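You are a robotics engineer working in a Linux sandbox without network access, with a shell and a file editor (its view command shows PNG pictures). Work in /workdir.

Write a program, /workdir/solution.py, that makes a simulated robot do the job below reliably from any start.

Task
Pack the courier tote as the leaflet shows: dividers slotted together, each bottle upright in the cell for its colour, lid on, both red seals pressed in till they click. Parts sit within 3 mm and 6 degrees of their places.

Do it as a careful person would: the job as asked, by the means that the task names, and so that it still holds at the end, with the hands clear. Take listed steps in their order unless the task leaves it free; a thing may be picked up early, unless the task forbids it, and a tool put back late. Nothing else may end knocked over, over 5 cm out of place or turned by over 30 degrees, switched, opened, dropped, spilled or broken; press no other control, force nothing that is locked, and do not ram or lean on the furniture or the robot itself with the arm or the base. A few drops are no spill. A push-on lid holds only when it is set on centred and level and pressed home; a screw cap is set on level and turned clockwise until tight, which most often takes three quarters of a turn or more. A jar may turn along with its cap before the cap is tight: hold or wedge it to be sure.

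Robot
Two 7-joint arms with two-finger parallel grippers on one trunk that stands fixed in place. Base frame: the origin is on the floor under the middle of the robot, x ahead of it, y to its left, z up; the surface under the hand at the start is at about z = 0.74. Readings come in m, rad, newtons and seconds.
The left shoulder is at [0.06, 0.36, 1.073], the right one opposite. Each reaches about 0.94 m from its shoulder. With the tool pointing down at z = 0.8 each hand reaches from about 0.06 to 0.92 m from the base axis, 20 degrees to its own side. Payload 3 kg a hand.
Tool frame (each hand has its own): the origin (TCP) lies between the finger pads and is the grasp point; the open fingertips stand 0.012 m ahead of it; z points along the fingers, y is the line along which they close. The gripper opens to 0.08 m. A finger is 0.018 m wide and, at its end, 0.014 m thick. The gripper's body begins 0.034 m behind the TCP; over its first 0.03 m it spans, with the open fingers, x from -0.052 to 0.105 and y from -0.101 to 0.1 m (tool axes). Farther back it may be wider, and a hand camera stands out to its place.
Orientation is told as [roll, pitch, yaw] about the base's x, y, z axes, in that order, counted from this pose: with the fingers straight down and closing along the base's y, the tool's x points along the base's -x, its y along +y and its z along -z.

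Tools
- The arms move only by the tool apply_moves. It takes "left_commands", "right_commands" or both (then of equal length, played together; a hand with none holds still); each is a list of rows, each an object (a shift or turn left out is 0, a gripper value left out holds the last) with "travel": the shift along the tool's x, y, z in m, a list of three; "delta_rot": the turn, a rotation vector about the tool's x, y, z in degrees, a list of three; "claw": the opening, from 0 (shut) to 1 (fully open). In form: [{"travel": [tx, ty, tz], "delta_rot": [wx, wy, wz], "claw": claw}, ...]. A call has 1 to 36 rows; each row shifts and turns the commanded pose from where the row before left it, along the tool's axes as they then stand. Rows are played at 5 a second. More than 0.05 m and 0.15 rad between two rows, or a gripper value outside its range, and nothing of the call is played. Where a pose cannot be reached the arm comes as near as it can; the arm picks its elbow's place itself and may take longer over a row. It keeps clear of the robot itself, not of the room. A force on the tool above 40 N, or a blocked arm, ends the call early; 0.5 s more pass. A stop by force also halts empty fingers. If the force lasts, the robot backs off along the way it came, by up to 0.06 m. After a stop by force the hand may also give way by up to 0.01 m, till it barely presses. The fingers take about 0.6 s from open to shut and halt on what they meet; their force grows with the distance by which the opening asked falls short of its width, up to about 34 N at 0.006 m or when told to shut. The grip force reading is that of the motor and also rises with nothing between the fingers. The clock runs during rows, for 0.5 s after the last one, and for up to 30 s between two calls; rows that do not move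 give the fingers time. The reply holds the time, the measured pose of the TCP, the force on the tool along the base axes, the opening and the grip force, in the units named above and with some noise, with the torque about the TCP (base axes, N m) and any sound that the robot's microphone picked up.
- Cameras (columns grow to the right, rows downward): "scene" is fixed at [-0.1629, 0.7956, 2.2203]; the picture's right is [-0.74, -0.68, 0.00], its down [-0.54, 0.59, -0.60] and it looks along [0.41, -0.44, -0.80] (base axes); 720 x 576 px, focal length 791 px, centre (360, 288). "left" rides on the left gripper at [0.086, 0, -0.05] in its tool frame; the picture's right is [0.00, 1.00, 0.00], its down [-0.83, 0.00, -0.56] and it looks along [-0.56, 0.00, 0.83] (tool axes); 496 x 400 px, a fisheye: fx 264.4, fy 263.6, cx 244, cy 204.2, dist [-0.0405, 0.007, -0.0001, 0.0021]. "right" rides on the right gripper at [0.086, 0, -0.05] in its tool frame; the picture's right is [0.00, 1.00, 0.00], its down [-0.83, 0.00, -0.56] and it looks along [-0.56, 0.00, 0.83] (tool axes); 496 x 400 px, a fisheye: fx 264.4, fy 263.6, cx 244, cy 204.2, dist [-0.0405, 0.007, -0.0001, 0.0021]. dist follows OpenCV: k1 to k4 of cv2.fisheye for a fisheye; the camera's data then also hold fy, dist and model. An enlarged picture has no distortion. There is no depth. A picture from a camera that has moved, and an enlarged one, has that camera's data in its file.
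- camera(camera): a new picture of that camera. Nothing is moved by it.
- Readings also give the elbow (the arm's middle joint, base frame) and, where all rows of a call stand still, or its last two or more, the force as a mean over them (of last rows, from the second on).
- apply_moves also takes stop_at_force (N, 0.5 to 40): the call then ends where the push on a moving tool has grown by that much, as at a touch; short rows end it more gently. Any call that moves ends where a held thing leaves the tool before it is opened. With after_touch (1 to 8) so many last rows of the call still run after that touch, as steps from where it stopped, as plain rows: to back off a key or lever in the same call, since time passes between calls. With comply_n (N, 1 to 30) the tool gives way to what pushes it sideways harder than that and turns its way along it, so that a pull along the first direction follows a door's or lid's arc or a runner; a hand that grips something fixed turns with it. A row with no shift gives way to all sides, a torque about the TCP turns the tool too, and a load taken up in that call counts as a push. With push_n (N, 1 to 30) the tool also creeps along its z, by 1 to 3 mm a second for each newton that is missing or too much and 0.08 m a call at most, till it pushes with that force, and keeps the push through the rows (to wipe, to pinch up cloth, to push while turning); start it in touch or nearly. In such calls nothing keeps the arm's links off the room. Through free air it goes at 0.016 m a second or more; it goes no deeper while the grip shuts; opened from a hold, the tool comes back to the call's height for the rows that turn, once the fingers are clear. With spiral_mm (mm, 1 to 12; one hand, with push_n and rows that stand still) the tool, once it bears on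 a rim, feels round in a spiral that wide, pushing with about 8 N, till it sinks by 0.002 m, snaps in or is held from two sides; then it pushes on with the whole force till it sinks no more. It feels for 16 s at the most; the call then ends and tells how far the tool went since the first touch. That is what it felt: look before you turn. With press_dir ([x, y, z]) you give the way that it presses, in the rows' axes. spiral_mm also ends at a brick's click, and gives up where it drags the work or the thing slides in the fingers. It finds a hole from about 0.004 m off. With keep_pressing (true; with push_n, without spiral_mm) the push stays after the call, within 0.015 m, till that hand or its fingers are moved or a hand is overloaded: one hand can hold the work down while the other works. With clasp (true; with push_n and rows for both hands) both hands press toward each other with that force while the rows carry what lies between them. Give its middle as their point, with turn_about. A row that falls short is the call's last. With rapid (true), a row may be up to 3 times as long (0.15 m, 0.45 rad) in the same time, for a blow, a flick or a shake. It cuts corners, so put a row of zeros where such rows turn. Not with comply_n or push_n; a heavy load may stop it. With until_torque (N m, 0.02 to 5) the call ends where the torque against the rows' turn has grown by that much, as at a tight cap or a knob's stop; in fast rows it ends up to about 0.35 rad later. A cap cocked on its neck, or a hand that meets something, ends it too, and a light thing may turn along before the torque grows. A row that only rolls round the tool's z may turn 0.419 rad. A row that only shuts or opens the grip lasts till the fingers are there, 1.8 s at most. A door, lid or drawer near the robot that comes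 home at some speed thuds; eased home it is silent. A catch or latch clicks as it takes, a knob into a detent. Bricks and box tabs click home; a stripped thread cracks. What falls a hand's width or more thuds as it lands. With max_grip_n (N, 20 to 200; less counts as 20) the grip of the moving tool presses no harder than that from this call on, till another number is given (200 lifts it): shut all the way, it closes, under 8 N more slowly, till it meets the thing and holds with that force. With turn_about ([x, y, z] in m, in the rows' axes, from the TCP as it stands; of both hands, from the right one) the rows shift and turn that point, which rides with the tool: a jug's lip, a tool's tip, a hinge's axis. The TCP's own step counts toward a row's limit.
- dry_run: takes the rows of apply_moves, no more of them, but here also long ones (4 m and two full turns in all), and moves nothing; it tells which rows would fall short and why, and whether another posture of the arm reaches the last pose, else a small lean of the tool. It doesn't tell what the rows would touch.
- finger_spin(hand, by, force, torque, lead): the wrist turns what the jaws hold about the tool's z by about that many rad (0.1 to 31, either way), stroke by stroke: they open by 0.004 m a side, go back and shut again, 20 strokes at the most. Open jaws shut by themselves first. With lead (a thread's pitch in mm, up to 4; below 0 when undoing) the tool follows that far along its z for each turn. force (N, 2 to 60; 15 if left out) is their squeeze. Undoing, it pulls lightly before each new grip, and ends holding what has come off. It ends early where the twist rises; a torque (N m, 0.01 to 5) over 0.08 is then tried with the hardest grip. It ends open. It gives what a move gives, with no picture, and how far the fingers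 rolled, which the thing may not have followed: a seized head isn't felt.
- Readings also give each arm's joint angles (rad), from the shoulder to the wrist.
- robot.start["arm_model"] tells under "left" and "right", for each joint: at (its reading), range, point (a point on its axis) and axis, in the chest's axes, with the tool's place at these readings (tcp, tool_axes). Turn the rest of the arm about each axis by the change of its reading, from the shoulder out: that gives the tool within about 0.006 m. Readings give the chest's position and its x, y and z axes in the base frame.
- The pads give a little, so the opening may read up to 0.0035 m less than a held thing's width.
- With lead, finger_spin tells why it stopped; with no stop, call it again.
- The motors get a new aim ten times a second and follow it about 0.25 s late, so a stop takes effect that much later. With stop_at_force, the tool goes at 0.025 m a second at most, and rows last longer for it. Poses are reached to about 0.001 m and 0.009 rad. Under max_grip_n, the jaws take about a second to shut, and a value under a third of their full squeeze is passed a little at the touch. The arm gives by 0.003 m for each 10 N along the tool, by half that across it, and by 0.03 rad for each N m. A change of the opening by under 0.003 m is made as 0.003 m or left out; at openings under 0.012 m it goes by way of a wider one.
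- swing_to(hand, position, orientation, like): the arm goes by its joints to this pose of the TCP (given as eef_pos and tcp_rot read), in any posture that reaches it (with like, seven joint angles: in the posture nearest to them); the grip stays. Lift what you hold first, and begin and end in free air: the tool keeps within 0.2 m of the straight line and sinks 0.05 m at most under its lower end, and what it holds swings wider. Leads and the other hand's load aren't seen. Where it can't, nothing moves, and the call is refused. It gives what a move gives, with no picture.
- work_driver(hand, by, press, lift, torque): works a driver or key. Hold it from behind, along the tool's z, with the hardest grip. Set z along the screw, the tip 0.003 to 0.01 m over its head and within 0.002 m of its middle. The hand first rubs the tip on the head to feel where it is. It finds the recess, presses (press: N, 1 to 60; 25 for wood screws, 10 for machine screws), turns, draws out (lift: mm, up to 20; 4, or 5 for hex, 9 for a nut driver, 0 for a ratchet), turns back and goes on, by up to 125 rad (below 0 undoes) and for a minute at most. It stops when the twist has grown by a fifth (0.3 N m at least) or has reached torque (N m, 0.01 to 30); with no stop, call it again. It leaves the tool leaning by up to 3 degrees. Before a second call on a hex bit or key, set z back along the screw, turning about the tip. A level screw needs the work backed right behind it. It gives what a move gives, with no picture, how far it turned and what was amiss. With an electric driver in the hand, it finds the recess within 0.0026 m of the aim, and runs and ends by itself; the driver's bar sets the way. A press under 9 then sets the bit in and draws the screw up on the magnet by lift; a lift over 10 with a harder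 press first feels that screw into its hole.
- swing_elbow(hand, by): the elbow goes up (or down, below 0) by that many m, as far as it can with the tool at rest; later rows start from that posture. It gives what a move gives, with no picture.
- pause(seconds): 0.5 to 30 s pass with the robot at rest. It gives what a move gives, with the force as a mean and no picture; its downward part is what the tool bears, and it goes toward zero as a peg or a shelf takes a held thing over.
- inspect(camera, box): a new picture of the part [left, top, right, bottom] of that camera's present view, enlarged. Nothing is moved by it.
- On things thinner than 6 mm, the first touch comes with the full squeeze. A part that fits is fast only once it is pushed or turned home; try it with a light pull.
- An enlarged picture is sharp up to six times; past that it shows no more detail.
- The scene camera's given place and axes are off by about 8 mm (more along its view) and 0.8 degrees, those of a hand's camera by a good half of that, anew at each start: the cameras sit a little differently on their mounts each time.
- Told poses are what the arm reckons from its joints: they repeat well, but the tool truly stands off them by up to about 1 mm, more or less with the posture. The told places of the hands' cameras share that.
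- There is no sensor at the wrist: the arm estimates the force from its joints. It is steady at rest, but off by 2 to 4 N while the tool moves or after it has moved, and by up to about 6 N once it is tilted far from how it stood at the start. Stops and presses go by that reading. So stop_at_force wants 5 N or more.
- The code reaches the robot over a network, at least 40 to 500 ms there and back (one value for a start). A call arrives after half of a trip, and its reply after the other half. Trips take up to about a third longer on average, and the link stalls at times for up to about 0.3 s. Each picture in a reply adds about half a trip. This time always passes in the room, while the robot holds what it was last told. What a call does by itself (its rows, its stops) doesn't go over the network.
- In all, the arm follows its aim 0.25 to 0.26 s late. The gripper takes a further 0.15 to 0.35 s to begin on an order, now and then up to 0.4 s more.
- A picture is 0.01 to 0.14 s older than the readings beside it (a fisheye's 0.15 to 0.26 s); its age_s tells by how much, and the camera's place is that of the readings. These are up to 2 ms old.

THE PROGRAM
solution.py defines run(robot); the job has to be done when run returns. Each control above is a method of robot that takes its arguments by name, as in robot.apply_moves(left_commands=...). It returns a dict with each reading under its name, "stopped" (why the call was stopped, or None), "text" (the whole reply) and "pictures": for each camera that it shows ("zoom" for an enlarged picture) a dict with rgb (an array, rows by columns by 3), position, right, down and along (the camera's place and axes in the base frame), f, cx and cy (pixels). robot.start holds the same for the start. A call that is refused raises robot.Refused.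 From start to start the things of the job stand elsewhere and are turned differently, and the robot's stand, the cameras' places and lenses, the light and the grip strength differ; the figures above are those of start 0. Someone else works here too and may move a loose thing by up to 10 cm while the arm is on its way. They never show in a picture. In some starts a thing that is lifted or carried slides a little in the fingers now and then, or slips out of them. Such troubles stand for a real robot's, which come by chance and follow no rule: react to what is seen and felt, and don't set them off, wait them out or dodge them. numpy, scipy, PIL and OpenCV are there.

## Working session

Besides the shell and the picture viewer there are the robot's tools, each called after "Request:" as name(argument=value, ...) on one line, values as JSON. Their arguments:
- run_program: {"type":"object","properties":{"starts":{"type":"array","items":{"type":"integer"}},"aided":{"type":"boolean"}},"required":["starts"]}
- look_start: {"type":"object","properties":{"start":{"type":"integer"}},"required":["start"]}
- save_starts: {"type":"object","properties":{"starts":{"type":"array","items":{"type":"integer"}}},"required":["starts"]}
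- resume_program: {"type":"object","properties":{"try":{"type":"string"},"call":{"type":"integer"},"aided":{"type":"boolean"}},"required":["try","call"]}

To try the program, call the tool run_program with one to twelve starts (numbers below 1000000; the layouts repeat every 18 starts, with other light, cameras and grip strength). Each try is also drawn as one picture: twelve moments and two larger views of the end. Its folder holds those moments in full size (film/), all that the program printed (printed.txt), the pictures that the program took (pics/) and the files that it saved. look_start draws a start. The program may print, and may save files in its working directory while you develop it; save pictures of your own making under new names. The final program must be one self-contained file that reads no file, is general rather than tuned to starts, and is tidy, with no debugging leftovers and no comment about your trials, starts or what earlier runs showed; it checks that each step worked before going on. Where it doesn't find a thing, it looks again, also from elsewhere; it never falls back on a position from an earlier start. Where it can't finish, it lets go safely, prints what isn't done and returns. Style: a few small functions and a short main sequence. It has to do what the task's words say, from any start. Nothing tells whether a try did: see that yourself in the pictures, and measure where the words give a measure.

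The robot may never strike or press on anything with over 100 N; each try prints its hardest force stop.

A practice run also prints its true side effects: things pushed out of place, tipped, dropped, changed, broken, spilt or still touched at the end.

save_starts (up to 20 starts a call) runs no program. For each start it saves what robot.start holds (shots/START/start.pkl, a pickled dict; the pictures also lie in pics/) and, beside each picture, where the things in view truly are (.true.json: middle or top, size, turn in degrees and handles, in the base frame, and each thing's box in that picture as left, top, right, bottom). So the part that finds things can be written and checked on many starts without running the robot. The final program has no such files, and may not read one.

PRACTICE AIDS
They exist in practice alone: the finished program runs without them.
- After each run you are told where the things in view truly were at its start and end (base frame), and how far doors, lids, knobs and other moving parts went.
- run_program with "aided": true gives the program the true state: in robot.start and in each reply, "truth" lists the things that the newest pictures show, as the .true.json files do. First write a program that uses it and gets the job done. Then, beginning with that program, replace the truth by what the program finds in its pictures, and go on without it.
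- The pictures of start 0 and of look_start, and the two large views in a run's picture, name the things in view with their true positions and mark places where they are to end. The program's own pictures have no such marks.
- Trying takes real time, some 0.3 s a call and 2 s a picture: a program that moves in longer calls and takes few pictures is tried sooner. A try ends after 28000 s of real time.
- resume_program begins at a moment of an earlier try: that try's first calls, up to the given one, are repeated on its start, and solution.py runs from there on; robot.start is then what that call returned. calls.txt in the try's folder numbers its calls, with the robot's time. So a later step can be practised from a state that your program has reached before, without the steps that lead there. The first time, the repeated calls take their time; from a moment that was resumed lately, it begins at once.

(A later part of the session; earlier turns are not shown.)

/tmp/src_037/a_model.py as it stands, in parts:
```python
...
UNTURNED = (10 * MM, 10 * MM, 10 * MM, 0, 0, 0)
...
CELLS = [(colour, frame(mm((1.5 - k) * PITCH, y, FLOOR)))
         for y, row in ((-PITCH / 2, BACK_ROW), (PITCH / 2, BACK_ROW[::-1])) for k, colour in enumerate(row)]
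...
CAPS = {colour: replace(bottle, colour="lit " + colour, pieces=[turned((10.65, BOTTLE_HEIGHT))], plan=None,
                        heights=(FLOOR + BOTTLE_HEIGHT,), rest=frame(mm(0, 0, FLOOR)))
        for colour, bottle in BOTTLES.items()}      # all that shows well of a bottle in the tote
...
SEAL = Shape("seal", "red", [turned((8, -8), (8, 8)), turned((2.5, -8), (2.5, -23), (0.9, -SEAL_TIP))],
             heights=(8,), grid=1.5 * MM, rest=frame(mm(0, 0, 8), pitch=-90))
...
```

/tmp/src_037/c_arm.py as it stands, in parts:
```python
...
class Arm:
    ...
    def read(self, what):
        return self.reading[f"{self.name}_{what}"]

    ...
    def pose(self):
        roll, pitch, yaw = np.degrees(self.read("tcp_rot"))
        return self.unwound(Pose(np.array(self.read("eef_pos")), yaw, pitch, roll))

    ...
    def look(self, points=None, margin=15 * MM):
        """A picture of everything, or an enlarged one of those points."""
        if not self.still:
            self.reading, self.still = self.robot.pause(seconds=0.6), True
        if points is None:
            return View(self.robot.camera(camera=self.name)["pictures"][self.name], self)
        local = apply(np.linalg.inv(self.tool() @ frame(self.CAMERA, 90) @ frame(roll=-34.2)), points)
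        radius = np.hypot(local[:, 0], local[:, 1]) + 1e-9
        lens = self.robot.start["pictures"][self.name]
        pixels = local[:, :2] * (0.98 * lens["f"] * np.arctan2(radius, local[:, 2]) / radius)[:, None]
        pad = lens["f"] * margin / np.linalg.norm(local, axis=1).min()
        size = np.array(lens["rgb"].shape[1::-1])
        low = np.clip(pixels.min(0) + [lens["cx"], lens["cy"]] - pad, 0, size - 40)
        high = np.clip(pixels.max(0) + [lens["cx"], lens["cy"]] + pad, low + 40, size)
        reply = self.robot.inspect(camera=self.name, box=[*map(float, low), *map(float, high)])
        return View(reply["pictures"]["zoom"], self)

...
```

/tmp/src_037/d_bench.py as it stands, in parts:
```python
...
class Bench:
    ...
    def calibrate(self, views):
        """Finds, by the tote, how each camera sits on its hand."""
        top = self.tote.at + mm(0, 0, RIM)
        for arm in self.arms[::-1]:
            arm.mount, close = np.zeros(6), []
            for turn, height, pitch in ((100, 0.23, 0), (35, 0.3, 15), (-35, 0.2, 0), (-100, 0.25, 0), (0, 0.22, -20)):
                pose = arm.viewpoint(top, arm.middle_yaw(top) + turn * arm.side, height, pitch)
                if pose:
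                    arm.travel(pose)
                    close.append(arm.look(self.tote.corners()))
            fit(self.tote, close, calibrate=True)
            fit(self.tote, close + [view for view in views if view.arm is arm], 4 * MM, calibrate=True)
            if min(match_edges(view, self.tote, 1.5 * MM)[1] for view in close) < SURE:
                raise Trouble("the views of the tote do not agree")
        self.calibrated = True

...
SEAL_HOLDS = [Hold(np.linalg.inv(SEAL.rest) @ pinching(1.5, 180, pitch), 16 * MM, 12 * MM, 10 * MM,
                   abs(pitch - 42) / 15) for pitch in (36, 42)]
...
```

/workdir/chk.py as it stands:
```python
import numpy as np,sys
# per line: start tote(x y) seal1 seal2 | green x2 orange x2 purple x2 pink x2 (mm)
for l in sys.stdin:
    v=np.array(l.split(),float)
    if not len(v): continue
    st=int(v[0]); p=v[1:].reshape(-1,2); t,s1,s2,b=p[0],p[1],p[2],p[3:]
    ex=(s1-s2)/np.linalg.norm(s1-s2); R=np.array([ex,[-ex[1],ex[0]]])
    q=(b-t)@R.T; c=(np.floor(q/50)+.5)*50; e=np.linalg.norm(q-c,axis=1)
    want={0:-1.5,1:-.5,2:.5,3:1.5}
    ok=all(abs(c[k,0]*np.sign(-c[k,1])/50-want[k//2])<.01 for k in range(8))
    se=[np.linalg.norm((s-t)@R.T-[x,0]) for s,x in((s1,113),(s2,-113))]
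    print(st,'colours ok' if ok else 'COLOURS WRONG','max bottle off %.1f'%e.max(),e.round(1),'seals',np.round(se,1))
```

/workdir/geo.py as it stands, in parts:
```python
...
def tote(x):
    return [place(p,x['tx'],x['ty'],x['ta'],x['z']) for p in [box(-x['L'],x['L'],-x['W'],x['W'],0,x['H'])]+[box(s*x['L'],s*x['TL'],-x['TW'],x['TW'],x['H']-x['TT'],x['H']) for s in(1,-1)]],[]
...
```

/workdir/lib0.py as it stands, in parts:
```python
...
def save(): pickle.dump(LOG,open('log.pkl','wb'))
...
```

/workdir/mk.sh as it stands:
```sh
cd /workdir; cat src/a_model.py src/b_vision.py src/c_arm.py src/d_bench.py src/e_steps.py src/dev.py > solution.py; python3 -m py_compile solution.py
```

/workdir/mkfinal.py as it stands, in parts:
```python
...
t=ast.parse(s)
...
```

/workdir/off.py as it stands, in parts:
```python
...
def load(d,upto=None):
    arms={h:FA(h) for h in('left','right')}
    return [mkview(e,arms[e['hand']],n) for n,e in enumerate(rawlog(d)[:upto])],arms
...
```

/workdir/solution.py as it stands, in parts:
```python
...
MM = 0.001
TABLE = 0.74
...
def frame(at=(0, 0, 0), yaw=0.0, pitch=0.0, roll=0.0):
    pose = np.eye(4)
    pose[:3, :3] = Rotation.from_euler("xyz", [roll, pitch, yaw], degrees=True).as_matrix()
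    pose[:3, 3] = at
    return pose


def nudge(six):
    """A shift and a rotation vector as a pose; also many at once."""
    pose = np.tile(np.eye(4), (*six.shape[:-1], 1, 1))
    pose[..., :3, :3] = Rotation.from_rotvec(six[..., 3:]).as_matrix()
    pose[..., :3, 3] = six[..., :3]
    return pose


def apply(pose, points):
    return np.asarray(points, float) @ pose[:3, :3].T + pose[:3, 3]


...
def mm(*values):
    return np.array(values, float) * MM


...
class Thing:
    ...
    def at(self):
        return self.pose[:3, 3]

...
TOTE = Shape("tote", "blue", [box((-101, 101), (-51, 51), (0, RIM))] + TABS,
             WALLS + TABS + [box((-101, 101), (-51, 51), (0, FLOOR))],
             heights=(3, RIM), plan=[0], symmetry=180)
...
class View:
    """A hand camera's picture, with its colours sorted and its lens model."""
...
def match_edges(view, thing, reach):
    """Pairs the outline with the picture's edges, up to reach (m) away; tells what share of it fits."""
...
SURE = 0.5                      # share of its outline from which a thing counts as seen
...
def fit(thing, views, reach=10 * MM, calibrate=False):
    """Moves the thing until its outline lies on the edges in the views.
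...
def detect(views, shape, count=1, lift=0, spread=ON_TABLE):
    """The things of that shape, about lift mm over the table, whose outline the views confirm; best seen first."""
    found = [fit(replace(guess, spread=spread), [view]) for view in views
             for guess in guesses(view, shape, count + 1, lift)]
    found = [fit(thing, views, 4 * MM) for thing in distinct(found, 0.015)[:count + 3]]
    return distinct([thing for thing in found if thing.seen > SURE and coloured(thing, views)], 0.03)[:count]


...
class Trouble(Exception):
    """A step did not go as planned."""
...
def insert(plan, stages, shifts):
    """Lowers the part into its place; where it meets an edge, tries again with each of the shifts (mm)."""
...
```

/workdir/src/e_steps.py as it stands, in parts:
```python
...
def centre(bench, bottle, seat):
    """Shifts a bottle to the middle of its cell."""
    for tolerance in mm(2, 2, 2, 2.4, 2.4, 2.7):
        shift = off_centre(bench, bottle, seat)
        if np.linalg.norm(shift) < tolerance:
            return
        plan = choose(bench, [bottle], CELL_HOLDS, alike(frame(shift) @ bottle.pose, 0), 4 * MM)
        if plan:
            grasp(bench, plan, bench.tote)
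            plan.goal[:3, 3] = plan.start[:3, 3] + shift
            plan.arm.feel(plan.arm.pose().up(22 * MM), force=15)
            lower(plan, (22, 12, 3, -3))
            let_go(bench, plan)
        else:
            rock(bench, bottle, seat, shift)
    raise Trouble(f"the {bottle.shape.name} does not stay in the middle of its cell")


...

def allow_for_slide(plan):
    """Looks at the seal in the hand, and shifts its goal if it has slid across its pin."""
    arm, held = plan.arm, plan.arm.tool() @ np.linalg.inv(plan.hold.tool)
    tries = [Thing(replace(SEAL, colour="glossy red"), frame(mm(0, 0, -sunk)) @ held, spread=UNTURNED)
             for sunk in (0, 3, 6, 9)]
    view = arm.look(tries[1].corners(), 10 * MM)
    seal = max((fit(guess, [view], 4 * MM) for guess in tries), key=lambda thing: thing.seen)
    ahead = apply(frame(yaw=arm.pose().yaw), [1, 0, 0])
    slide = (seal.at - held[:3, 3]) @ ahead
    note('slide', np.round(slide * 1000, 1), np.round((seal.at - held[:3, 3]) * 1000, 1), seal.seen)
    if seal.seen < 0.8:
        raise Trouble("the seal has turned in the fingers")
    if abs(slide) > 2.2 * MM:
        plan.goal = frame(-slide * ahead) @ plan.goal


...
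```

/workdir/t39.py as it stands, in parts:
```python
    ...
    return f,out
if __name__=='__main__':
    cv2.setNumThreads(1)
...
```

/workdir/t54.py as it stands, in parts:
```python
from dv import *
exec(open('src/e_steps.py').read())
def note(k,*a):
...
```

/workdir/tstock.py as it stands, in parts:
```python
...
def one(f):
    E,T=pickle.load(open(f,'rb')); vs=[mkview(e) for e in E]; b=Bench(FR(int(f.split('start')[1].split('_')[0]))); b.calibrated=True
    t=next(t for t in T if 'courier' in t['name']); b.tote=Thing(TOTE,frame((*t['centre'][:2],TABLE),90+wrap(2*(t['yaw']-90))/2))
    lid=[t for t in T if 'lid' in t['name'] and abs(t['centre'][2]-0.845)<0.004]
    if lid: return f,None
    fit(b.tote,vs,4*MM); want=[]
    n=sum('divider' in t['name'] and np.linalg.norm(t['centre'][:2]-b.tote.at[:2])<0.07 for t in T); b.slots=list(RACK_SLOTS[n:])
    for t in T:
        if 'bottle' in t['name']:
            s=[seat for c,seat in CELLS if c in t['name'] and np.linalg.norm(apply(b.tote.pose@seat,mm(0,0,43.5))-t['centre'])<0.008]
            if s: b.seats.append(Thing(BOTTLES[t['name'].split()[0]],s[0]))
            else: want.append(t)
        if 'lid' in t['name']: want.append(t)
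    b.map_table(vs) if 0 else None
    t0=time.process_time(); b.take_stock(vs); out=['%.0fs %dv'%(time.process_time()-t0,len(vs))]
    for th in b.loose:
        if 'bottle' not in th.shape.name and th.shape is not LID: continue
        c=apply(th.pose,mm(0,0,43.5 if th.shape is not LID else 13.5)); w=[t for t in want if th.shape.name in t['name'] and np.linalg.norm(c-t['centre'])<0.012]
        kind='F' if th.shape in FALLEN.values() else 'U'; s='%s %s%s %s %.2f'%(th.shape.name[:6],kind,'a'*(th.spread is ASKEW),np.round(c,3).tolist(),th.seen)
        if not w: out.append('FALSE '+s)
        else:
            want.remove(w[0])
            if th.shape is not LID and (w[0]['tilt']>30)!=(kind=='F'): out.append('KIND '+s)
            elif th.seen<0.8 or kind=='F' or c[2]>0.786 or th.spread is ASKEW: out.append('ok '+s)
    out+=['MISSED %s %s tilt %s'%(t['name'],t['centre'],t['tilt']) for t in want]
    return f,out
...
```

```bash
cd /workdir; cat > t56.py <<'E'
import pickle,glob,numpy as np,sys
from scipy.spatial.transform import Rotation as R
for d in sorted(glob.glob('shots/*/start.pkl'),key=lambda s:int(s.split('/')[1])):
    s=pickle.load(open(d,'rb')); o=[]
    for n in('left','right'):
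        T=R.from_euler('xyz',s[n+'_tcp_rot']).as_matrix()@np.diag([-1,1,-1]); p=s['pictures'][n]
        o.append('%s %s along %s f %.1f'%(n,np.round(1000*T.T@(np.array(p['position'])-s[n+'_eef_pos']),1),np.round(T.T@p['along'],3),p['f']))
    print(d.split('/')[1],*o)
E
python3 t56.py | tail -8; python3 - <<'E'
from PIL import Image
o=Image.new('RGB',(992,800))
for k,(s,n) in enumerate([(142,'left'),(142,'right'),(141,'left'),(141,'right')]): o.paste(Image.open('/workdir/shots/%d/pics/000_%s.png'%(s,n)),(496*(k%2),400*(k//2)))
o.save('/workdir/v/a.png')
E
```

```text
12 left [ 86.2   0.4 -50.5] along [-0.562  0.001  0.827] f 264.4 right [ 86.7   0.1 -49.5] along [-0.561  0.001  0.828] f 264.4
13 left [ 86.1   0.5 -50.7] along [-0.561 -0.     0.828] f 264.4 right [ 86.9   0.2 -49.2] along [-0.561 -0.001  0.828] f 264.4
14 left [ 86.7   0.1 -50.2] along [-0.564 -0.     0.826] f 264.4 right [ 86.2  -0.8 -49.6] along [-0.563  0.     0.826] f 264.4
15 left [ 86.6   0.3 -50.3] along [-0.562 -0.001  0.827] f 264.4 right [ 86.3  -0.6 -49.5] along [-0.561  0.     0.828] f 264.4
16 left [ 86.6   0.5 -50.2] along [-0.562 -0.     0.827] f 264.4 right [ 86.7  -0.3 -49.5] along [-0.562 -0.     0.827] f 264.4
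17 left [ 85.7   0.1 -50.4] along [-0.562  0.001  0.827] f 264.4 right [ 85.9   0.5 -49.5] along [-0.562  0.002  0.827] f 264.4
141 left [ 85.8   0.1 -50.6] along [-0.562  0.     0.827] f 264.4 right [ 86.    0.7 -49.2] along [-0.563  0.     0.827] f 264.4
142 left [ 85.9  -0.  -50.3] along [-0.562  0.001  0.827] f 264.4 right [ 86.4   0.5 -49.5] along [-0.562 -0.     0.827] f 264.4
```

View /workdir/v/a.png

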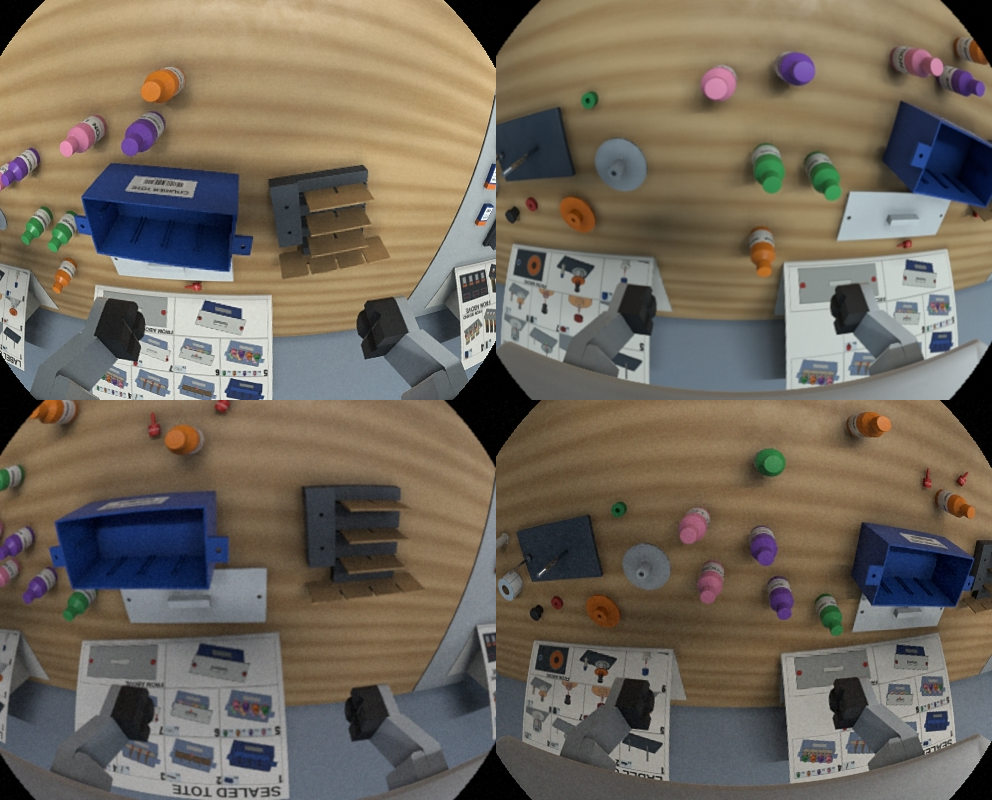

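```bash
cd /workdir; python3 - <<'E'
p='src/c_arm.py'; s=open(p).read()
old="""        local = apply(np.linalg.inv(self.tool() @ frame(self.CAMERA, 90) @ frame(roll=-34.2)), points)
"""
new="""        camera = self.tool() @ frame(self.CAMERA, 90) @ frame(roll=-34.2) @ nudge(self.mount)
        local = apply(np.linalg.inv(camera), points)
"""
assert old in s; open(p,'w').write(s.replace(old,new))
E
python3 mkfinal.py; cp solution.py /tmp/sol_t.py; cat > t57.py <<'E'
import sys,glob,json,numpy as np
sys.path.insert(0,'/tmp'); import sol_t as S
from sol_t import *
from PIL import Image
CAM=frame(mm(86,0,-50),90)@frame(roll=-34.2)
class A:
    def __init__(s): s.mount=np.zeros(6); s.wood=None; s.t=None; s.o=0.08
    def tool(s): return s.t
    def opening(s): return s.o
def load(f,arm,extra=0):
    j=json.load(open(f[:-4]+'.json')); j['rgb']=np.array(Image.open(f).convert('RGB'))
    T=np.eye(4); T[:3,:3]=Rotation.from_matrix(np.array([j['right'],j['down'],j['along']]).T).as_matrix(); T[:3,3]=j['position']
    arm.t=T@np.linalg.inv(CAM)
    j['position']=list(np.array(j['position'])-extra*np.array(j['along']))
    return View(j,arm)
def files(run): return sorted(glob.glob('runs/%s/pics/*.png'%run),key=lambda s:int(s.split('/')[-1].split('_')[0]))
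def calib(run,extra=0,arms=None):
    fs=[f for f in files(run) if not '/000_' in f]; arms={'left':A(),'right':A()}
    wide=[f for f in fs if 'zoom' not in f][:6]; views=[load(f,arms['left' if 'left' in f else 'right'],extra) for f in wide]
    zs=[f for f in fs[fs.index(wide[-1]):] if 'zoom' in f and json.load(open(f[:-4]+'.json'))['f']<700][:10]
    found=[t for v in views for t in detect([v],TOTE,spread=(0.03,0.03,0.01,0,0,0.3))]
    best=max(found,key=lambda t:t.seen); tote=Thing(TOTE,frame([*best.at[:2],TABLE],best.yaw)); out=['first %.2f'%best.seen]
    for name,z in(('right',zs[:5]),('left',zs[5:])):
        arm=arms[name]; close=[load(f,arm,extra) for f in z]
        S.cal(tote,close,[v for v in views if v.arm is arm])
        out.append('%s %s %.2f'%(name,np.round(arm.mount*1000-[0,0,extra*1000,0,0,0],1),min(match_edges(v,tote,1.5*MM)[1] for v in close)))
    print(run,extra,np.round(tote.at[:2]*1000,1),*out,flush=True); return arms
def cal(tote,close,wide):
    fit(tote,close,calibrate=True); fit(tote,close+wide,4*MM,calibrate=True)
S.cal=cal
if __name__=='__main__':
    for e in sys.argv[2:]: calib(sys.argv[1],float(e)/1000)
E
nproc; for r in 038_start142 038_start141 038_start144 038_start145; do python3 t57.py $r 0 12 24 -12 -24 > /tmp/o_$r.txt 2>&1 & done; wait; cat /tmp/o_038*.txt
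```

```text
unused ['_', '__init__', 'run']
undefined []
long fit 32
1801 lines; long: []
2
038_start141 0.0 [630.2  56.1] first 1.00 right [ 0.1  0.2 -8.5  0.3 -7.1  7.2] 0.81 left [ -1.4  -0.7   3.3   1.4 -10.2   0.6] 0.82
038_start141 0.012 [630.2  56.1] first 1.00 right [ 0.1  0.2 -8.5  0.3 -7.2  7.2] 0.80 left [ -1.4  -0.7   3.3   1.4 -10.2   0.6] 0.82
038_start141 0.024 [630.2  56.1] first 1.01 right [ 0.1  0.2 -8.5  0.3 -7.2  7.2] 0.80 left [ -1.4  -0.7   3.3   1.4 -10.2   0.6] 0.82
038_start141 -0.012 [630.2  56.1] first 0.99 right [ 0.1  0.2 -8.5  0.3 -7.1  7.2] 0.81 left [ -1.4  -0.7   3.3   1.4 -10.2   0.6] 0.82
038_start141 -0.024 [630.2  56.1] first 0.99 right [ 0.1  0.2 -8.5  0.3 -7.1  7.2] 0.81 left [ -1.4  -0.7   3.3   1.4 -10.2   0.6] 0.82
038_start142 0.0 [611.3 151.3] first 0.96 right [-3.1 -2.7 -8.9  5.3  4.3  1. ] 0.64 left [-2.5 -0.9 16.5  2.1 -2.5  0.9] 0.76
038_start142 0.012 [611.3 151.3] first 0.99 right [-3.1 -2.7 -8.9  5.3  4.2  0.9] 0.64 left [-2.5 -0.9 16.5  2.2 -2.5  1. ] 0.76
038_start142 0.024 [611.3 151.3] first 0.96 right [-3.1 -2.7 -8.9  5.3  4.3  0.9] 0.64 left [-2.5 -0.9 16.5  2.2 -2.5  0.9] 0.76
038_start142 -0.012 [611.3 151.3] first 0.96 right [-3.1 -2.7 -8.9  5.3  4.3  1. ] 0.64 left [-2.5 -0.9 16.5  2.1 -2.5  0.9] 0.76
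038_start142 -0.024 [611.3 151.3] first 0.96 right [-3.1 -2.7 -8.9  5.3  4.3  1. ] 0.64 left [-2.5 -0.9 16.5  2.1 -2.5  0.9] 0.76
038_start144 0.0 [504.4  56.8] first 0.97 right [ 3.1  3.  -3.3 -0.3 -2.1  2. ] 0.79 left [ 0.7  5.   5.1 -0.3 -1.3  0.8] 0.96
038_start144 0.012 [504.4  56.8] first 0.97 right [ 3.1  3.  -3.3 -0.3 -2.1  2. ] 0.79 left [ 0.7  5.   5.1 -0.3 -1.3  0.8] 0.96
038_start144 0.024 [504.4  56.8] first 0.97 right [ 3.1  3.  -3.3 -0.3 -2.1  2. ] 0.79 left [ 0.7  5.   5.1 -0.3 -1.3  0.8] 0.96
038_start144 -0.012 [504.4  56.8] first 0.97 right [ 3.1  3.  -3.3 -0.3 -2.1  2. ] 0.79 left [ 0.7  5.   5.1 -0.3 -1.3  0.8] 0.96
038_start144 -0.024 [504.4  56.8] first 0.97 right [ 3.1  3.  -3.3 -0.3 -2.1  2. ] 0.79 left [ 0.7  5.   5.1 -0.3 -1.3  0.8] 0.96
038_start145 0.0 [607.7 -39.7] first 1.00 right [ 1.  -4.   0.2  4.7 10.6  2.4] 0.82 left [-1.5  3.1 -4.6  5.5  0.1 -4.9] 0.83
038_start145 0.012 [607.7 -39.7] first 1.00 right [ 1.  -4.   0.2  4.7 10.6  2.4] 0.82 left [-1.5  3.1 -4.6  5.5  0.1 -4.9] 0.83
038_start145 0.024 [607.7 -39.7] first 1.02 right [ 1.  -4.   0.2  4.8 10.7  2.4] 0.82 left [-1.5  3.1 -4.6  5.5  0.1 -4.9] 0.83
038_start145 -0.012 [607.7 -39.7] first 1.00 right [ 1.  -4.1  0.2  4.7 10.6  2.5] 0.82 left [-1.5  3.1 -4.6  5.5  0.1 -4.9] 0.83
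038_start145 -0.024 [607.7 -39.7] first 1.00 right [ 1.  -4.1  0.2  4.7 10.6  2.4] 0.82 left [-1.5  3.1 -4.6  5.6  0.1 -4.9] 0.83
```

```bash
cd /workdir; cat > t58.py <<'E'
from t57 import *
for run in sys.argv[1:]:
    try: arms=calib(run)
    except Exception as e: print(run,'ERR',e); continue
    o=[]
    for f in files(run):
        if 'zoom' not in f: continue
        j=json.load(open(f[:-4]+'.json'))
        if abs(j['along'][2])>0.3 or not 0.84<j['position'][2]<0.9: continue
        res=[]
        for name,arm in arms.items():
            arm.o=0.015; view=load(f,arm)
            held=max((arm.t@np.linalg.inv(h.tool) for h in SEAL_HOLDS),key=lambda p:abs(p[2,2]))
            tries=[Thing(replace(SEAL,colour="glossy red"),frame(mm(0,0,-sunk))@held,spread=UNTURNED) for sunk in(0,3,6,9)]
            seal=max((fit(g,[view],4*MM) for g in tries),key=lambda t:t.seen)
            res.append((np.linalg.norm(seal.at-held[:3,3]),seal.seen,name))
        d,seen,name=min(res); o.append('%s%s:%.2f/%.1f'%(f.split('/')[-1][:-9],name[0],seen,d*1000))
    print('   SEAL',*o,flush=True)
E
export OMP_NUM_THREADS=1; (timeout 500 python3 t58.py $(ls runs | grep ^038) > /tmp/o1.txt 2>&1 &  timeout 500 python3 t58.py $(ls runs | grep ^037) > /tmp/o2.txt 2>&1; wait); cat /tmp/o2.txt /tmp/o1.txt | sed -E 's/\[ *(-?[0-9.]+) +(-?[0-9.]+) +(-?[0-9.]+) +[^]]*\]/[\3]/g'
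```

```text
037_start128 0 [686.   75.4] first 1.05 right [3.4] 0.90 left [11.6] 0.81
   SEAL 591l:1.06/1.0 647l:1.04/1.3
037_start129 0 [694.3  48.3] first 1.03 right [-13.3] 0.66 left [-0.2] 0.88
   SEAL 649r:1.01/1.7 707r:1.04/1.5
037_start130 0 [535.7  -1.8] first 0.97 right [3.8] 0.64 left [-6.7] 0.84
   SEAL 524r:1.05/1.4 580r:1.06/0.6
037_start131 0 [575.1 178.3] first 0.99 right [-1.1] 0.88 left [-0.9] 0.83
   SEAL 531l:1.04/1.6 567r:1.05/1.3
037_start132 0 [571.2  37.9] first 1.00 right [5.3] 0.72 left [-0.2] 0.91
   SEAL 523l:1.01/3.2 585l:1.01/0.3
037_start133 0 [628.1   1. ] first 1.00 right [-2.6] 0.76 left [-7.6] 0.90
   SEAL 501l:1.03/1.8 559r:1.00/1.2
037_start134 0 [508.4 -95.3] first 1.00 right [-0.3] 0.83 left [2.3] 0.94
   SEAL 748l:1.02/2.4 806l:1.03/0.9
037_start135 0 [618.9  31.6] first 0.99 right [-0.5] 0.78 left [-8.5] 0.96
   SEAL 501l:1.01/1.1 558l:0.99/1.0
037_start136 0 [519.9  55.6] first 1.00 right [6.5] 0.91 left [-0.4] 0.86
   SEAL 602l:1.03/1.6 661r:1.01/2.4
037_start137 0 [424.3  -1.4] first 0.99 right [-2.9] 0.79 left [2.8] 0.77
   SEAL 524r:1.00/0.7 585r:1.01/0.4
037_start138 0 [677.7 151. ] first 1.00 right [-3.5] 0.74 left [-0.2] 0.98
   SEAL 593l:1.01/0.7 632r:1.19/4.7
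037_start139 0 [670.7 100.7] first 1.00 right [6.2] 0.70 left [1.5] 0.85
   SEAL 584l:1.04/1.1 642r:0.99/0.2
038_start117 0 [618.1  32. ] first 1.00 right [-13.9] 0.74 left [-6.2] 0.82
   SEAL 519l:1.01/1.2 575l:1.01/1.2
038_start125 0 [577.3 -25.1] first 0.99 right [1.1] 0.88 left [3.9] 0.94
   SEAL 693r:1.04/1.1 820l:1.02/0.6
038_start140 0 [699.5  58.3] first 1.00 right [2.7] 0.90 left [-7.2] 0.90
   SEAL 544l:1.04/0.5 600l:1.03/1.2
038_start141 0 [630.2  56.1] first 1.00 right [-8.5] 0.81 left [3.3] 0.82
   SEAL 523l:1.02/0.5 581l:1.02/0.9
038_start142 0 [611.3 151.3] first 0.96 right [-8.9] 0.64 left [16.5] 0.76
   SEAL 595r:0.88/1.2 729l:0.90/1.9 821l:0.82/0.4 916l:0.94/0.7 1007l:0.76/0.6 1102l:0.77/0.6 1193l:0.80/0.6 1285l:0.90/1.3 1377l:0.76/0.2 1493r:1.09/1.0
038_start143 0 [576.8 -25.2] first 0.98 right [-10.1] 0.68 left [1.4] 0.98
   SEAL 548r:1.04/1.2 650l:1.03/1.5
038_start144 0 [504.4  56.8] first 0.97 right [-3.3] 0.79 left [5.1] 0.96
   SEAL 529r:0.98/1.4 588l:1.03/0.5
038_start145 0 [607.7 -39.7] first 1.00 right [0.2] 0.82 left [-4.6] 0.83
   SEAL 504l:1.13/1.8 561l:1.05/1.1
038_start146 0 [686.6  75.5] first 1.00 right [-8.8] 0.85 left [7.2] 0.81
   SEAL 529l:1.05/1.1 585l:1.05/0.6
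038_start147 0 [693.9  48.3] first 1.03 right [8.5] 0.61 left [-5.6] 0.88
   SEAL 512r:1.11/1.1 572r:0.75/6.9
038_start148 0 [534.8  -1.9] first 0.98 right [-8.7] 0.81 left [-1.1] 0.85
   SEAL 651r:1.16/2.5 709r:1.16/1.1
038_start149 0 [575.  176.5] first 0.99 right [1.6] 0.78 left [-5.8] 0.87
   SEAL 591l:0.99/1.7 723l:0.96/1.6
```

```bash
cd /workdir; ls runs/038_start142/pics/*.png | xargs -n1 basename | sort -n | awk -F_ '$1>470 && $1<730' | tr '\n' ' '; python3 - <<'E'
from PIL import Image,ImageDraw
import glob
L=[490,559,583,587,614,618,670,676,682,683,687,694,717,721]
c=5;S=300
o=Image.new('RGB',(c*S,3*S))
for k,n in enumerate(L):
    f=glob.glob('/workdir/runs/038_start142/pics/%d_*.png'%n)
    if not f: continue
    t=Image.open(f[0]).convert('RGB');t.thumbnail((S,S));ImageDraw.Draw(t).text((2,2),'%d'%n,fill='yellow');o.paste(t,(k%c*S,k//c*S))
o.save('/workdir/v/a.png')
E
```

```text
486_zoom.png 490_zoom.png 494_zoom.png 499_right.png 500_zoom.png 503_right.png 504_zoom.png 505_zoom.png 508_right.png 512_right.png 513_zoom.png 514_zoom.png 515_zoom.png 520_left.png 521_zoom.png 522_zoom.png 525_left.png 526_zoom.png 529_left.png 530_zoom.png 531_zoom.png 534_left.png 535_zoom.png 538_left.png 539_zoom.png 542_left.png 543_zoom.png 544_zoom.png 547_left.png 548_zoom.png 552_left.png 555_zoom.png 559_zoom.png 563_zoom.png 580_zoom.png 583_zoom.png 587_zoom.png 595_zoom.png 604_zoom.png 614_zoom.png 618_zoom.png 622_zoom.png 628_right.png 629_zoom.png 632_right.png 633_zoom.png 634_zoom.png 637_right.png 640_right.png 641_zoom.png 642_zoom.png 643_zoom.png 648_left.png 649_zoom.png 650_zoom.png 653_left.png 654_zoom.png 655_zoom.png 658_left.png 659_zoom.png 660_zoom.png 663_left.png 664_zoom.png 665_zoom.png 668_left.png 669_zoom.png 670_zoom.png 673_left.png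 674_zoom.png 676_zoom.png 677_zoom.png 680_left.png 681_zoom.png 682_zoom.png 683_zoom.png 686_left.png 687_zoom.png 690_zoom.png 694_zoom.png 698_zoom.png 714_zoom.png 717_zoom.png 721_zoom.png 729_zoom.png 
```

View /workdir/v/a.png

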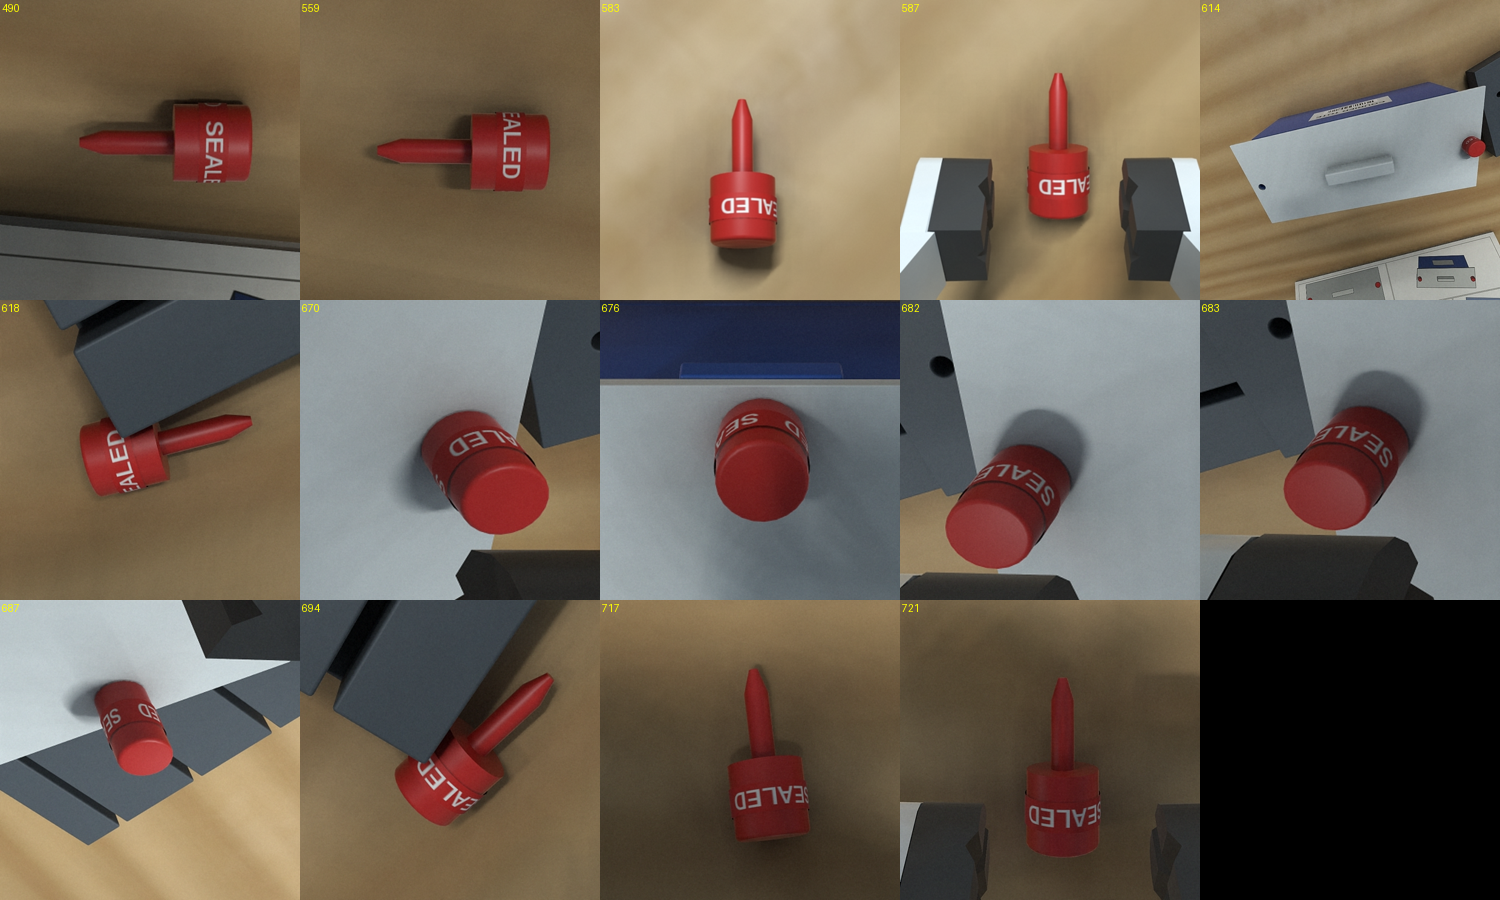

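```bash
cd /workdir; python3 - <<'E'
from PIL import Image,ImageDraw
import glob
L=[494,563,622,698]
S=372
o=Image.new('RGB',(4*S,S))
for k,n in enumerate(L):
    f=glob.glob('/workdir/runs/038_start142/pics/%d_*.png'%n)
    t=Image.open(f[0]).convert('RGB');t.thumbnail((S,S));ImageDraw.Draw(t).text((2,2),'%d'%n,fill='yellow');o.paste(t,(k*S,0))
o.save('/workdir/v/a.png')
E
```

```text
(no output)
```

View /workdir/v/a.png

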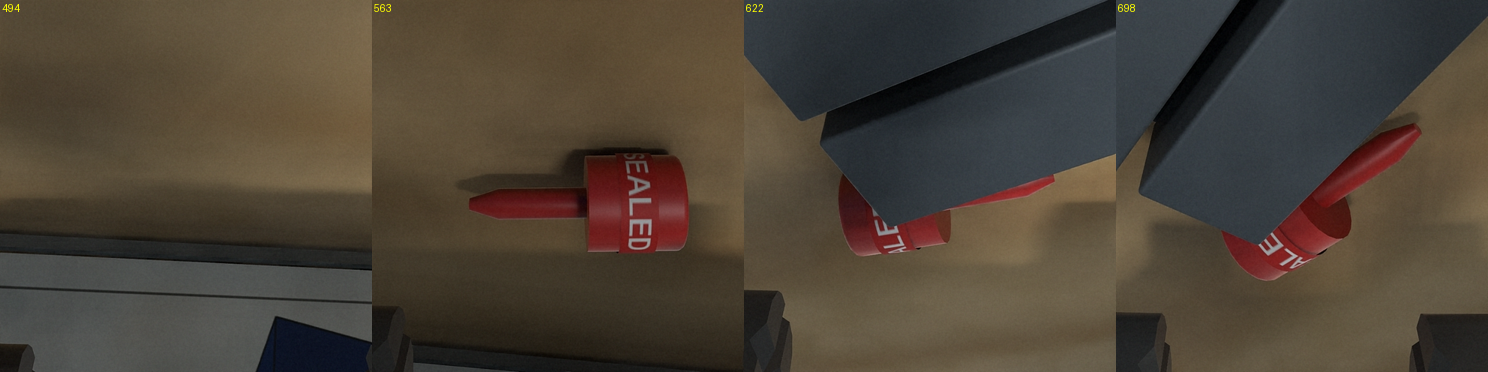

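```bash
cd /workdir; python3 chk.py <<'E'
117 620 32 619 -81 620 145 595 109 645 -43 595 58 645 7 645 58 595 7 645 106 595 -43
140 698 57 709 169 687 -55 681 133 714 -21 675 84 720 31 671 35 727 80 731 128 667 -15
141 632 55 635 168 629 -58 656 -19 610 132 656 31 608 81 658 79 607 31 660 130 605 -18
144 505 58 569 -35 441 150 569 11 443 105 540 51 470 63 499 23 511 91 528 -19 482 133
145 605 -41 575 68 635 -150 560 25 648 -106 575 -23 636 -58 587 -72 622 -10 610 39 602 -120
146 689 74 691 187 687 -39 713 -2 666 149 665 99 715 48 664 50 715 98 663 0 715 148
147 695 47 685 159 705 -66 726 -26 665 117 668 69 722 23 718 73 672 20 677 -30 714 123
E
cat > t59.py <<'E'
from t57 import *
import io,contextlib
for run in sys.argv[1:]:
    with contextlib.redirect_stdout(io.StringIO()): arms=calib(run)
    fs=[f for f in files(run) if 'zoom' in f]; js=[json.load(open(f[:-4]+'.json')) for f in fs]
    k=max(k for k in range(len(fs)-7) if all(np.linalg.norm(np.subtract(js[k+i]['position'],js[k]['position']))<0.004 for i in range(7)))+6
    res=[]
    for name,arm in arms.items():
        arm.o=0.024; view=load(fs[k],arm); t=detect([view],TOTE)
        if not t: continue
        tote=fit(t[0],[view],4*MM); o=[]
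        for colour,seat in CELLS:
            cap=fit(Thing(CAPS[colour],tote.pose@seat),[view],8*MM); d=(cap.at-(tote.pose@seat)[:3,3])[:2]*1000
            o.append('%s(%.1f,%.1f)%s'%(colour[:2],*d,'' if cap.seen>0.75 else '?'))
        res.append((tote.seen,name,np.round(tote.at[:2]*1000,1),round(tote.yaw,1),o))
    b=max(res,key=lambda r:r[0]); print(run,fs[k].split('/')[-1],'%.2f'%b[0],*b[1:4],*b[4],flush=True)
E
export OMP_NUM_THREADS=1; python3 t59.py 037_start139 037_start134 037_start128 037_start135 > /tmp/o1.txt 2>&1 & python3 t59.py 038_start125 038_start142 038_start143 038_start148 038_start149 > /tmp/o2.txt 2>&1; wait; cat /tmp/o1.txt /tmp/o2.txt
```

```text
117 colours ok max bottle off 1.9 [1.9 0.3 0.9 0.2 1.1 0.2 0.9 0.3] seals [0.5 0.5]
140 colours ok max bottle off 1.8 [1.2 1.8 0.6 1.4 0.5 1.8 1.4 1.2] seals [0.5 0.5]
141 colours ok max bottle off 1.9 [1.9 1.7 1.7 0.5 0.5 0.7 1.2 1.3] seals [0. 0.]
144 colours ok max bottle off 1.8 [0.9 1.3 0.7 1.4 0.4 1.8 1.4 1.3] seals [0.3 1. ]
145 colours ok max bottle off 1.3 [1.  1.2 0.9 0.5 0.6 0.5 1.3 1.2] seals [0.1 0.1]
146 colours ok max bottle off 1.6 [0.7 0.8 0.7 1.6 0.7 0.8 0.6 0.6] seals [0. 0.]
147 colours ok max bottle off 2.9 [0.7 2.9 0.7 1.3 1.2 0.3 0.3 1.2] seals [0.6 0.4]
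Traceback (most recent call last):
  File "/workdir/t59.py", line 16, in <module>
    b=max(res,key=lambda r:r[0]); print(run,fs[k].split('/')[-1],'%.2f'%b[0],*b[1:4],*b[4],flush=True)
ValueError: max() iterable argument is empty
Traceback (most recent call last):
  File "/workdir/t59.py", line 16, in <module>
    b=max(res,key=lambda r:r[0]); print(run,fs[k].split('/')[-1],'%.2f'%b[0],*b[1:4],*b[4],flush=True)
ValueError: max() iterable argument is empty
```

```bash
cd /workdir; sed -i 's/flush=True); return arms/flush=True); arms["left"].tote=tote; return arms/' t57.py; sed -i 's/t=detect(\[view\],TOTE)/t0=arms["left"].tote; t=[fit(replace(t0),[view])]/' t59.py; export OMP_NUM_THREADS=1; python3 t59.py 037_start139 037_start134 037_start128 037_start135 038_start147 > /tmp/o1.txt 2>&1 & python3 t59.py 038_start125 038_start142 038_start143 038_start148 038_start149 > /tmp/o2.txt 2>&1; wait; cat /tmp/o1.txt /tmp/o2.txt
```

```text
037_start139 455_zoom.png 0.88 left [664.8  95.6] 90.4 pi(0.1,-1.5) pu(-0.3,0.1) or(1.6,0.1) gr(1.9,0.4) gr(1.6,-0.9) or(0.5,0.4) pu(0.2,0.9) pi(0.7,0.4)
037_start134 696_zoom.png 0.85 right [510.3 -94.3] 163.1 pi(0.0,1.5) pu(0.9,0.1) or(0.8,0.1) gr(-0.1,0.3) gr(0.9,0.2) or(1.0,0.8) pu(1.1,0.5) pi(-0.1,0.6)
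037_start128 454_zoom.png 0.86 right [688.1  74.3] 89.0 pi(-0.7,-0.6) pu(-0.2,-0.6) or(0.7,-1.8) gr(-1.3,-0.9) gr(0.3,-1.9) or(-1.0,-1.8) pu(-0.3,0.6) pi(0.6,-0.2)
037_start135 448_zoom.png 0.99 right [620.4  32.7] 89.2 pi(-0.7,-0.8) pu(0.8,0.1) or(0.5,-0.2) gr(0.3,1.2) gr(0.9,-1.0) or(0.2,1.2) pu(0.7,0.9) pi(0.5,0.9)
038_start147 458_zoom.png 0.88 right [694.6  46.1] 95.1 pi(-0.1,-0.3) pu(-0.6,-0.1) or(-0.3,-0.6) gr(-1.0,0.1) gr(0.5,-1.8) or(-0.5,-0.1) pu(-0.7,1.1) pi(-0.2,0.4)
038_start125 620_zoom.png 0.88 right [578.6 -25.7] 177.1 pi(0.1,-0.8) pu(-0.5,-0.6) or(1.0,-0.1) gr(0.4,-0.3) gr(0.9,0.2) or(0.3,-0.7) pu(0.4,-1.7) pi(0.4,-0.3)
038_start142 452_zoom.png 0.79 right [610.6 150.3] 82.0 pi(0.0,-0.7) pu(0.1,-1.3) or(-0.1,1.0) gr(-0.8,0.0) gr(1.3,-0.8) or(-0.7,0.3) pu(0.2,-0.1) pi(0.4,0.4)
Traceback (most recent call last):
  File "/workdir/t59.py", line 6, in <module>
    k=max(k for k in range(len(fs)-7) if all(np.linalg.norm(np.subtract(js[k+i]['position'],js[k]['position']))<0.004 for i in range(7)))+6
      ~~~^^^^^^^^^^^^^^^^^^^^^^^^^^^^^^^^^^^^^^^^^^^^^^^^^^^^^^^^^^^^^^^^^^^^^^^^^^^^^^^^^^^^^^^^^^^^^^^^^^^^^^^^^^^^^^^^^^^^^^^^^^^^^^^^
ValueError: max() iterable argument is empty
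```

```bash
cd /workdir; python3 - <<'E'
def edit(p,pairs):
    s=open(p).read()
    for old,new in pairs:
        assert s.count(old)==1,(old,s.count(old)); s=s.replace(old,new)
    open(p,'w').write(s)
edit('src/d_bench.py',[("if min(match_edges(view, self.tote, 1.5 * MM)[1] for view in close) < SURE:","if np.median([match_edges(view, self.tote, 1.5 * MM)[1] for view in close]) < SURE:")])
edit('src/e_steps.py',[
("def allow_for_slide(plan):","def allow_for_slide(bench, plan):"),
("    allow_for_slide(plan)\n","    allow_for_slide(bench, plan)\n"),
("""    if seal.seen < 0.8:
        raise Trouble("the seal has turned in the fingers")
    if abs(slide) > 2.2 * MM:
""","""    retakes = sum(np.linalg.norm(pose.at - plan.goal[:3, 3]) < 0.03 for _, pose in bench.failures)
    if seal.seen < 0.8 and retakes < 2:     # after that, the pin is left to feel its way
        raise Trouble("the seal does not look straight in the fingers")
    if seal.seen > 0.8 and abs(slide) > 2.2 * MM:
"""),
("mm(2, 2, 2, 2.4, 2.4, 2.7)","mm(1.7, 1.8, 2, 2.4, 2.4, 2.7)"),
])
E
python3 mkfinal.py; cp solution.py /tmp/final_039.py; rm -rf /tmp/src_039; cp -r src /tmp/src_039; diff /tmp/final_037.py solution.py
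```

```text
unused ['_', '__init__', 'run']
undefined []
long fit 32
1802 lines; long: []
754c754,755
<         local = apply(np.linalg.inv(self.tool() @ frame(self.CAMERA, 90) @ frame(roll=-34.2)), points)
---
>         camera = self.tool() @ frame(self.CAMERA, 90) @ frame(roll=-34.2) @ nudge(self.mount)
>         local = apply(np.linalg.inv(camera), points)
928c929
<             if min(match_edges(view, self.tote, 1.5 * MM)[1] for view in close) < SURE:
---
>             if np.median([match_edges(view, self.tote, 1.5 * MM)[1] for view in close]) < SURE:
1623c1624
<     for tolerance in mm(2, 2, 2, 2.4, 2.4, 2.7):
---
>     for tolerance in mm(1.7, 1.8, 2, 2.4, 2.4, 2.7):
1709c1710
< def allow_for_slide(plan):
---
> def allow_for_slide(bench, plan):
1718,1720c1719,1722
<     if seal.seen < 0.8:
<         raise Trouble("the seal has turned in the fingers")
<     if abs(slide) > 2.2 * MM:
---
>     retakes = sum(np.linalg.norm(pose.at - plan.goal[:3, 3]) < 0.03 for _, pose in bench.failures)
>     if seal.seen < 0.8 and retakes < 2:     # after that, the pin is left to feel its way
>         raise Trouble("the seal does not look straight in the fingers")
>     if seal.seen > 0.8 and abs(slide) > 2.2 * MM:
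1742c1744
<     allow_for_slide(plan)
---
>     allow_for_slide(bench, plan)
```

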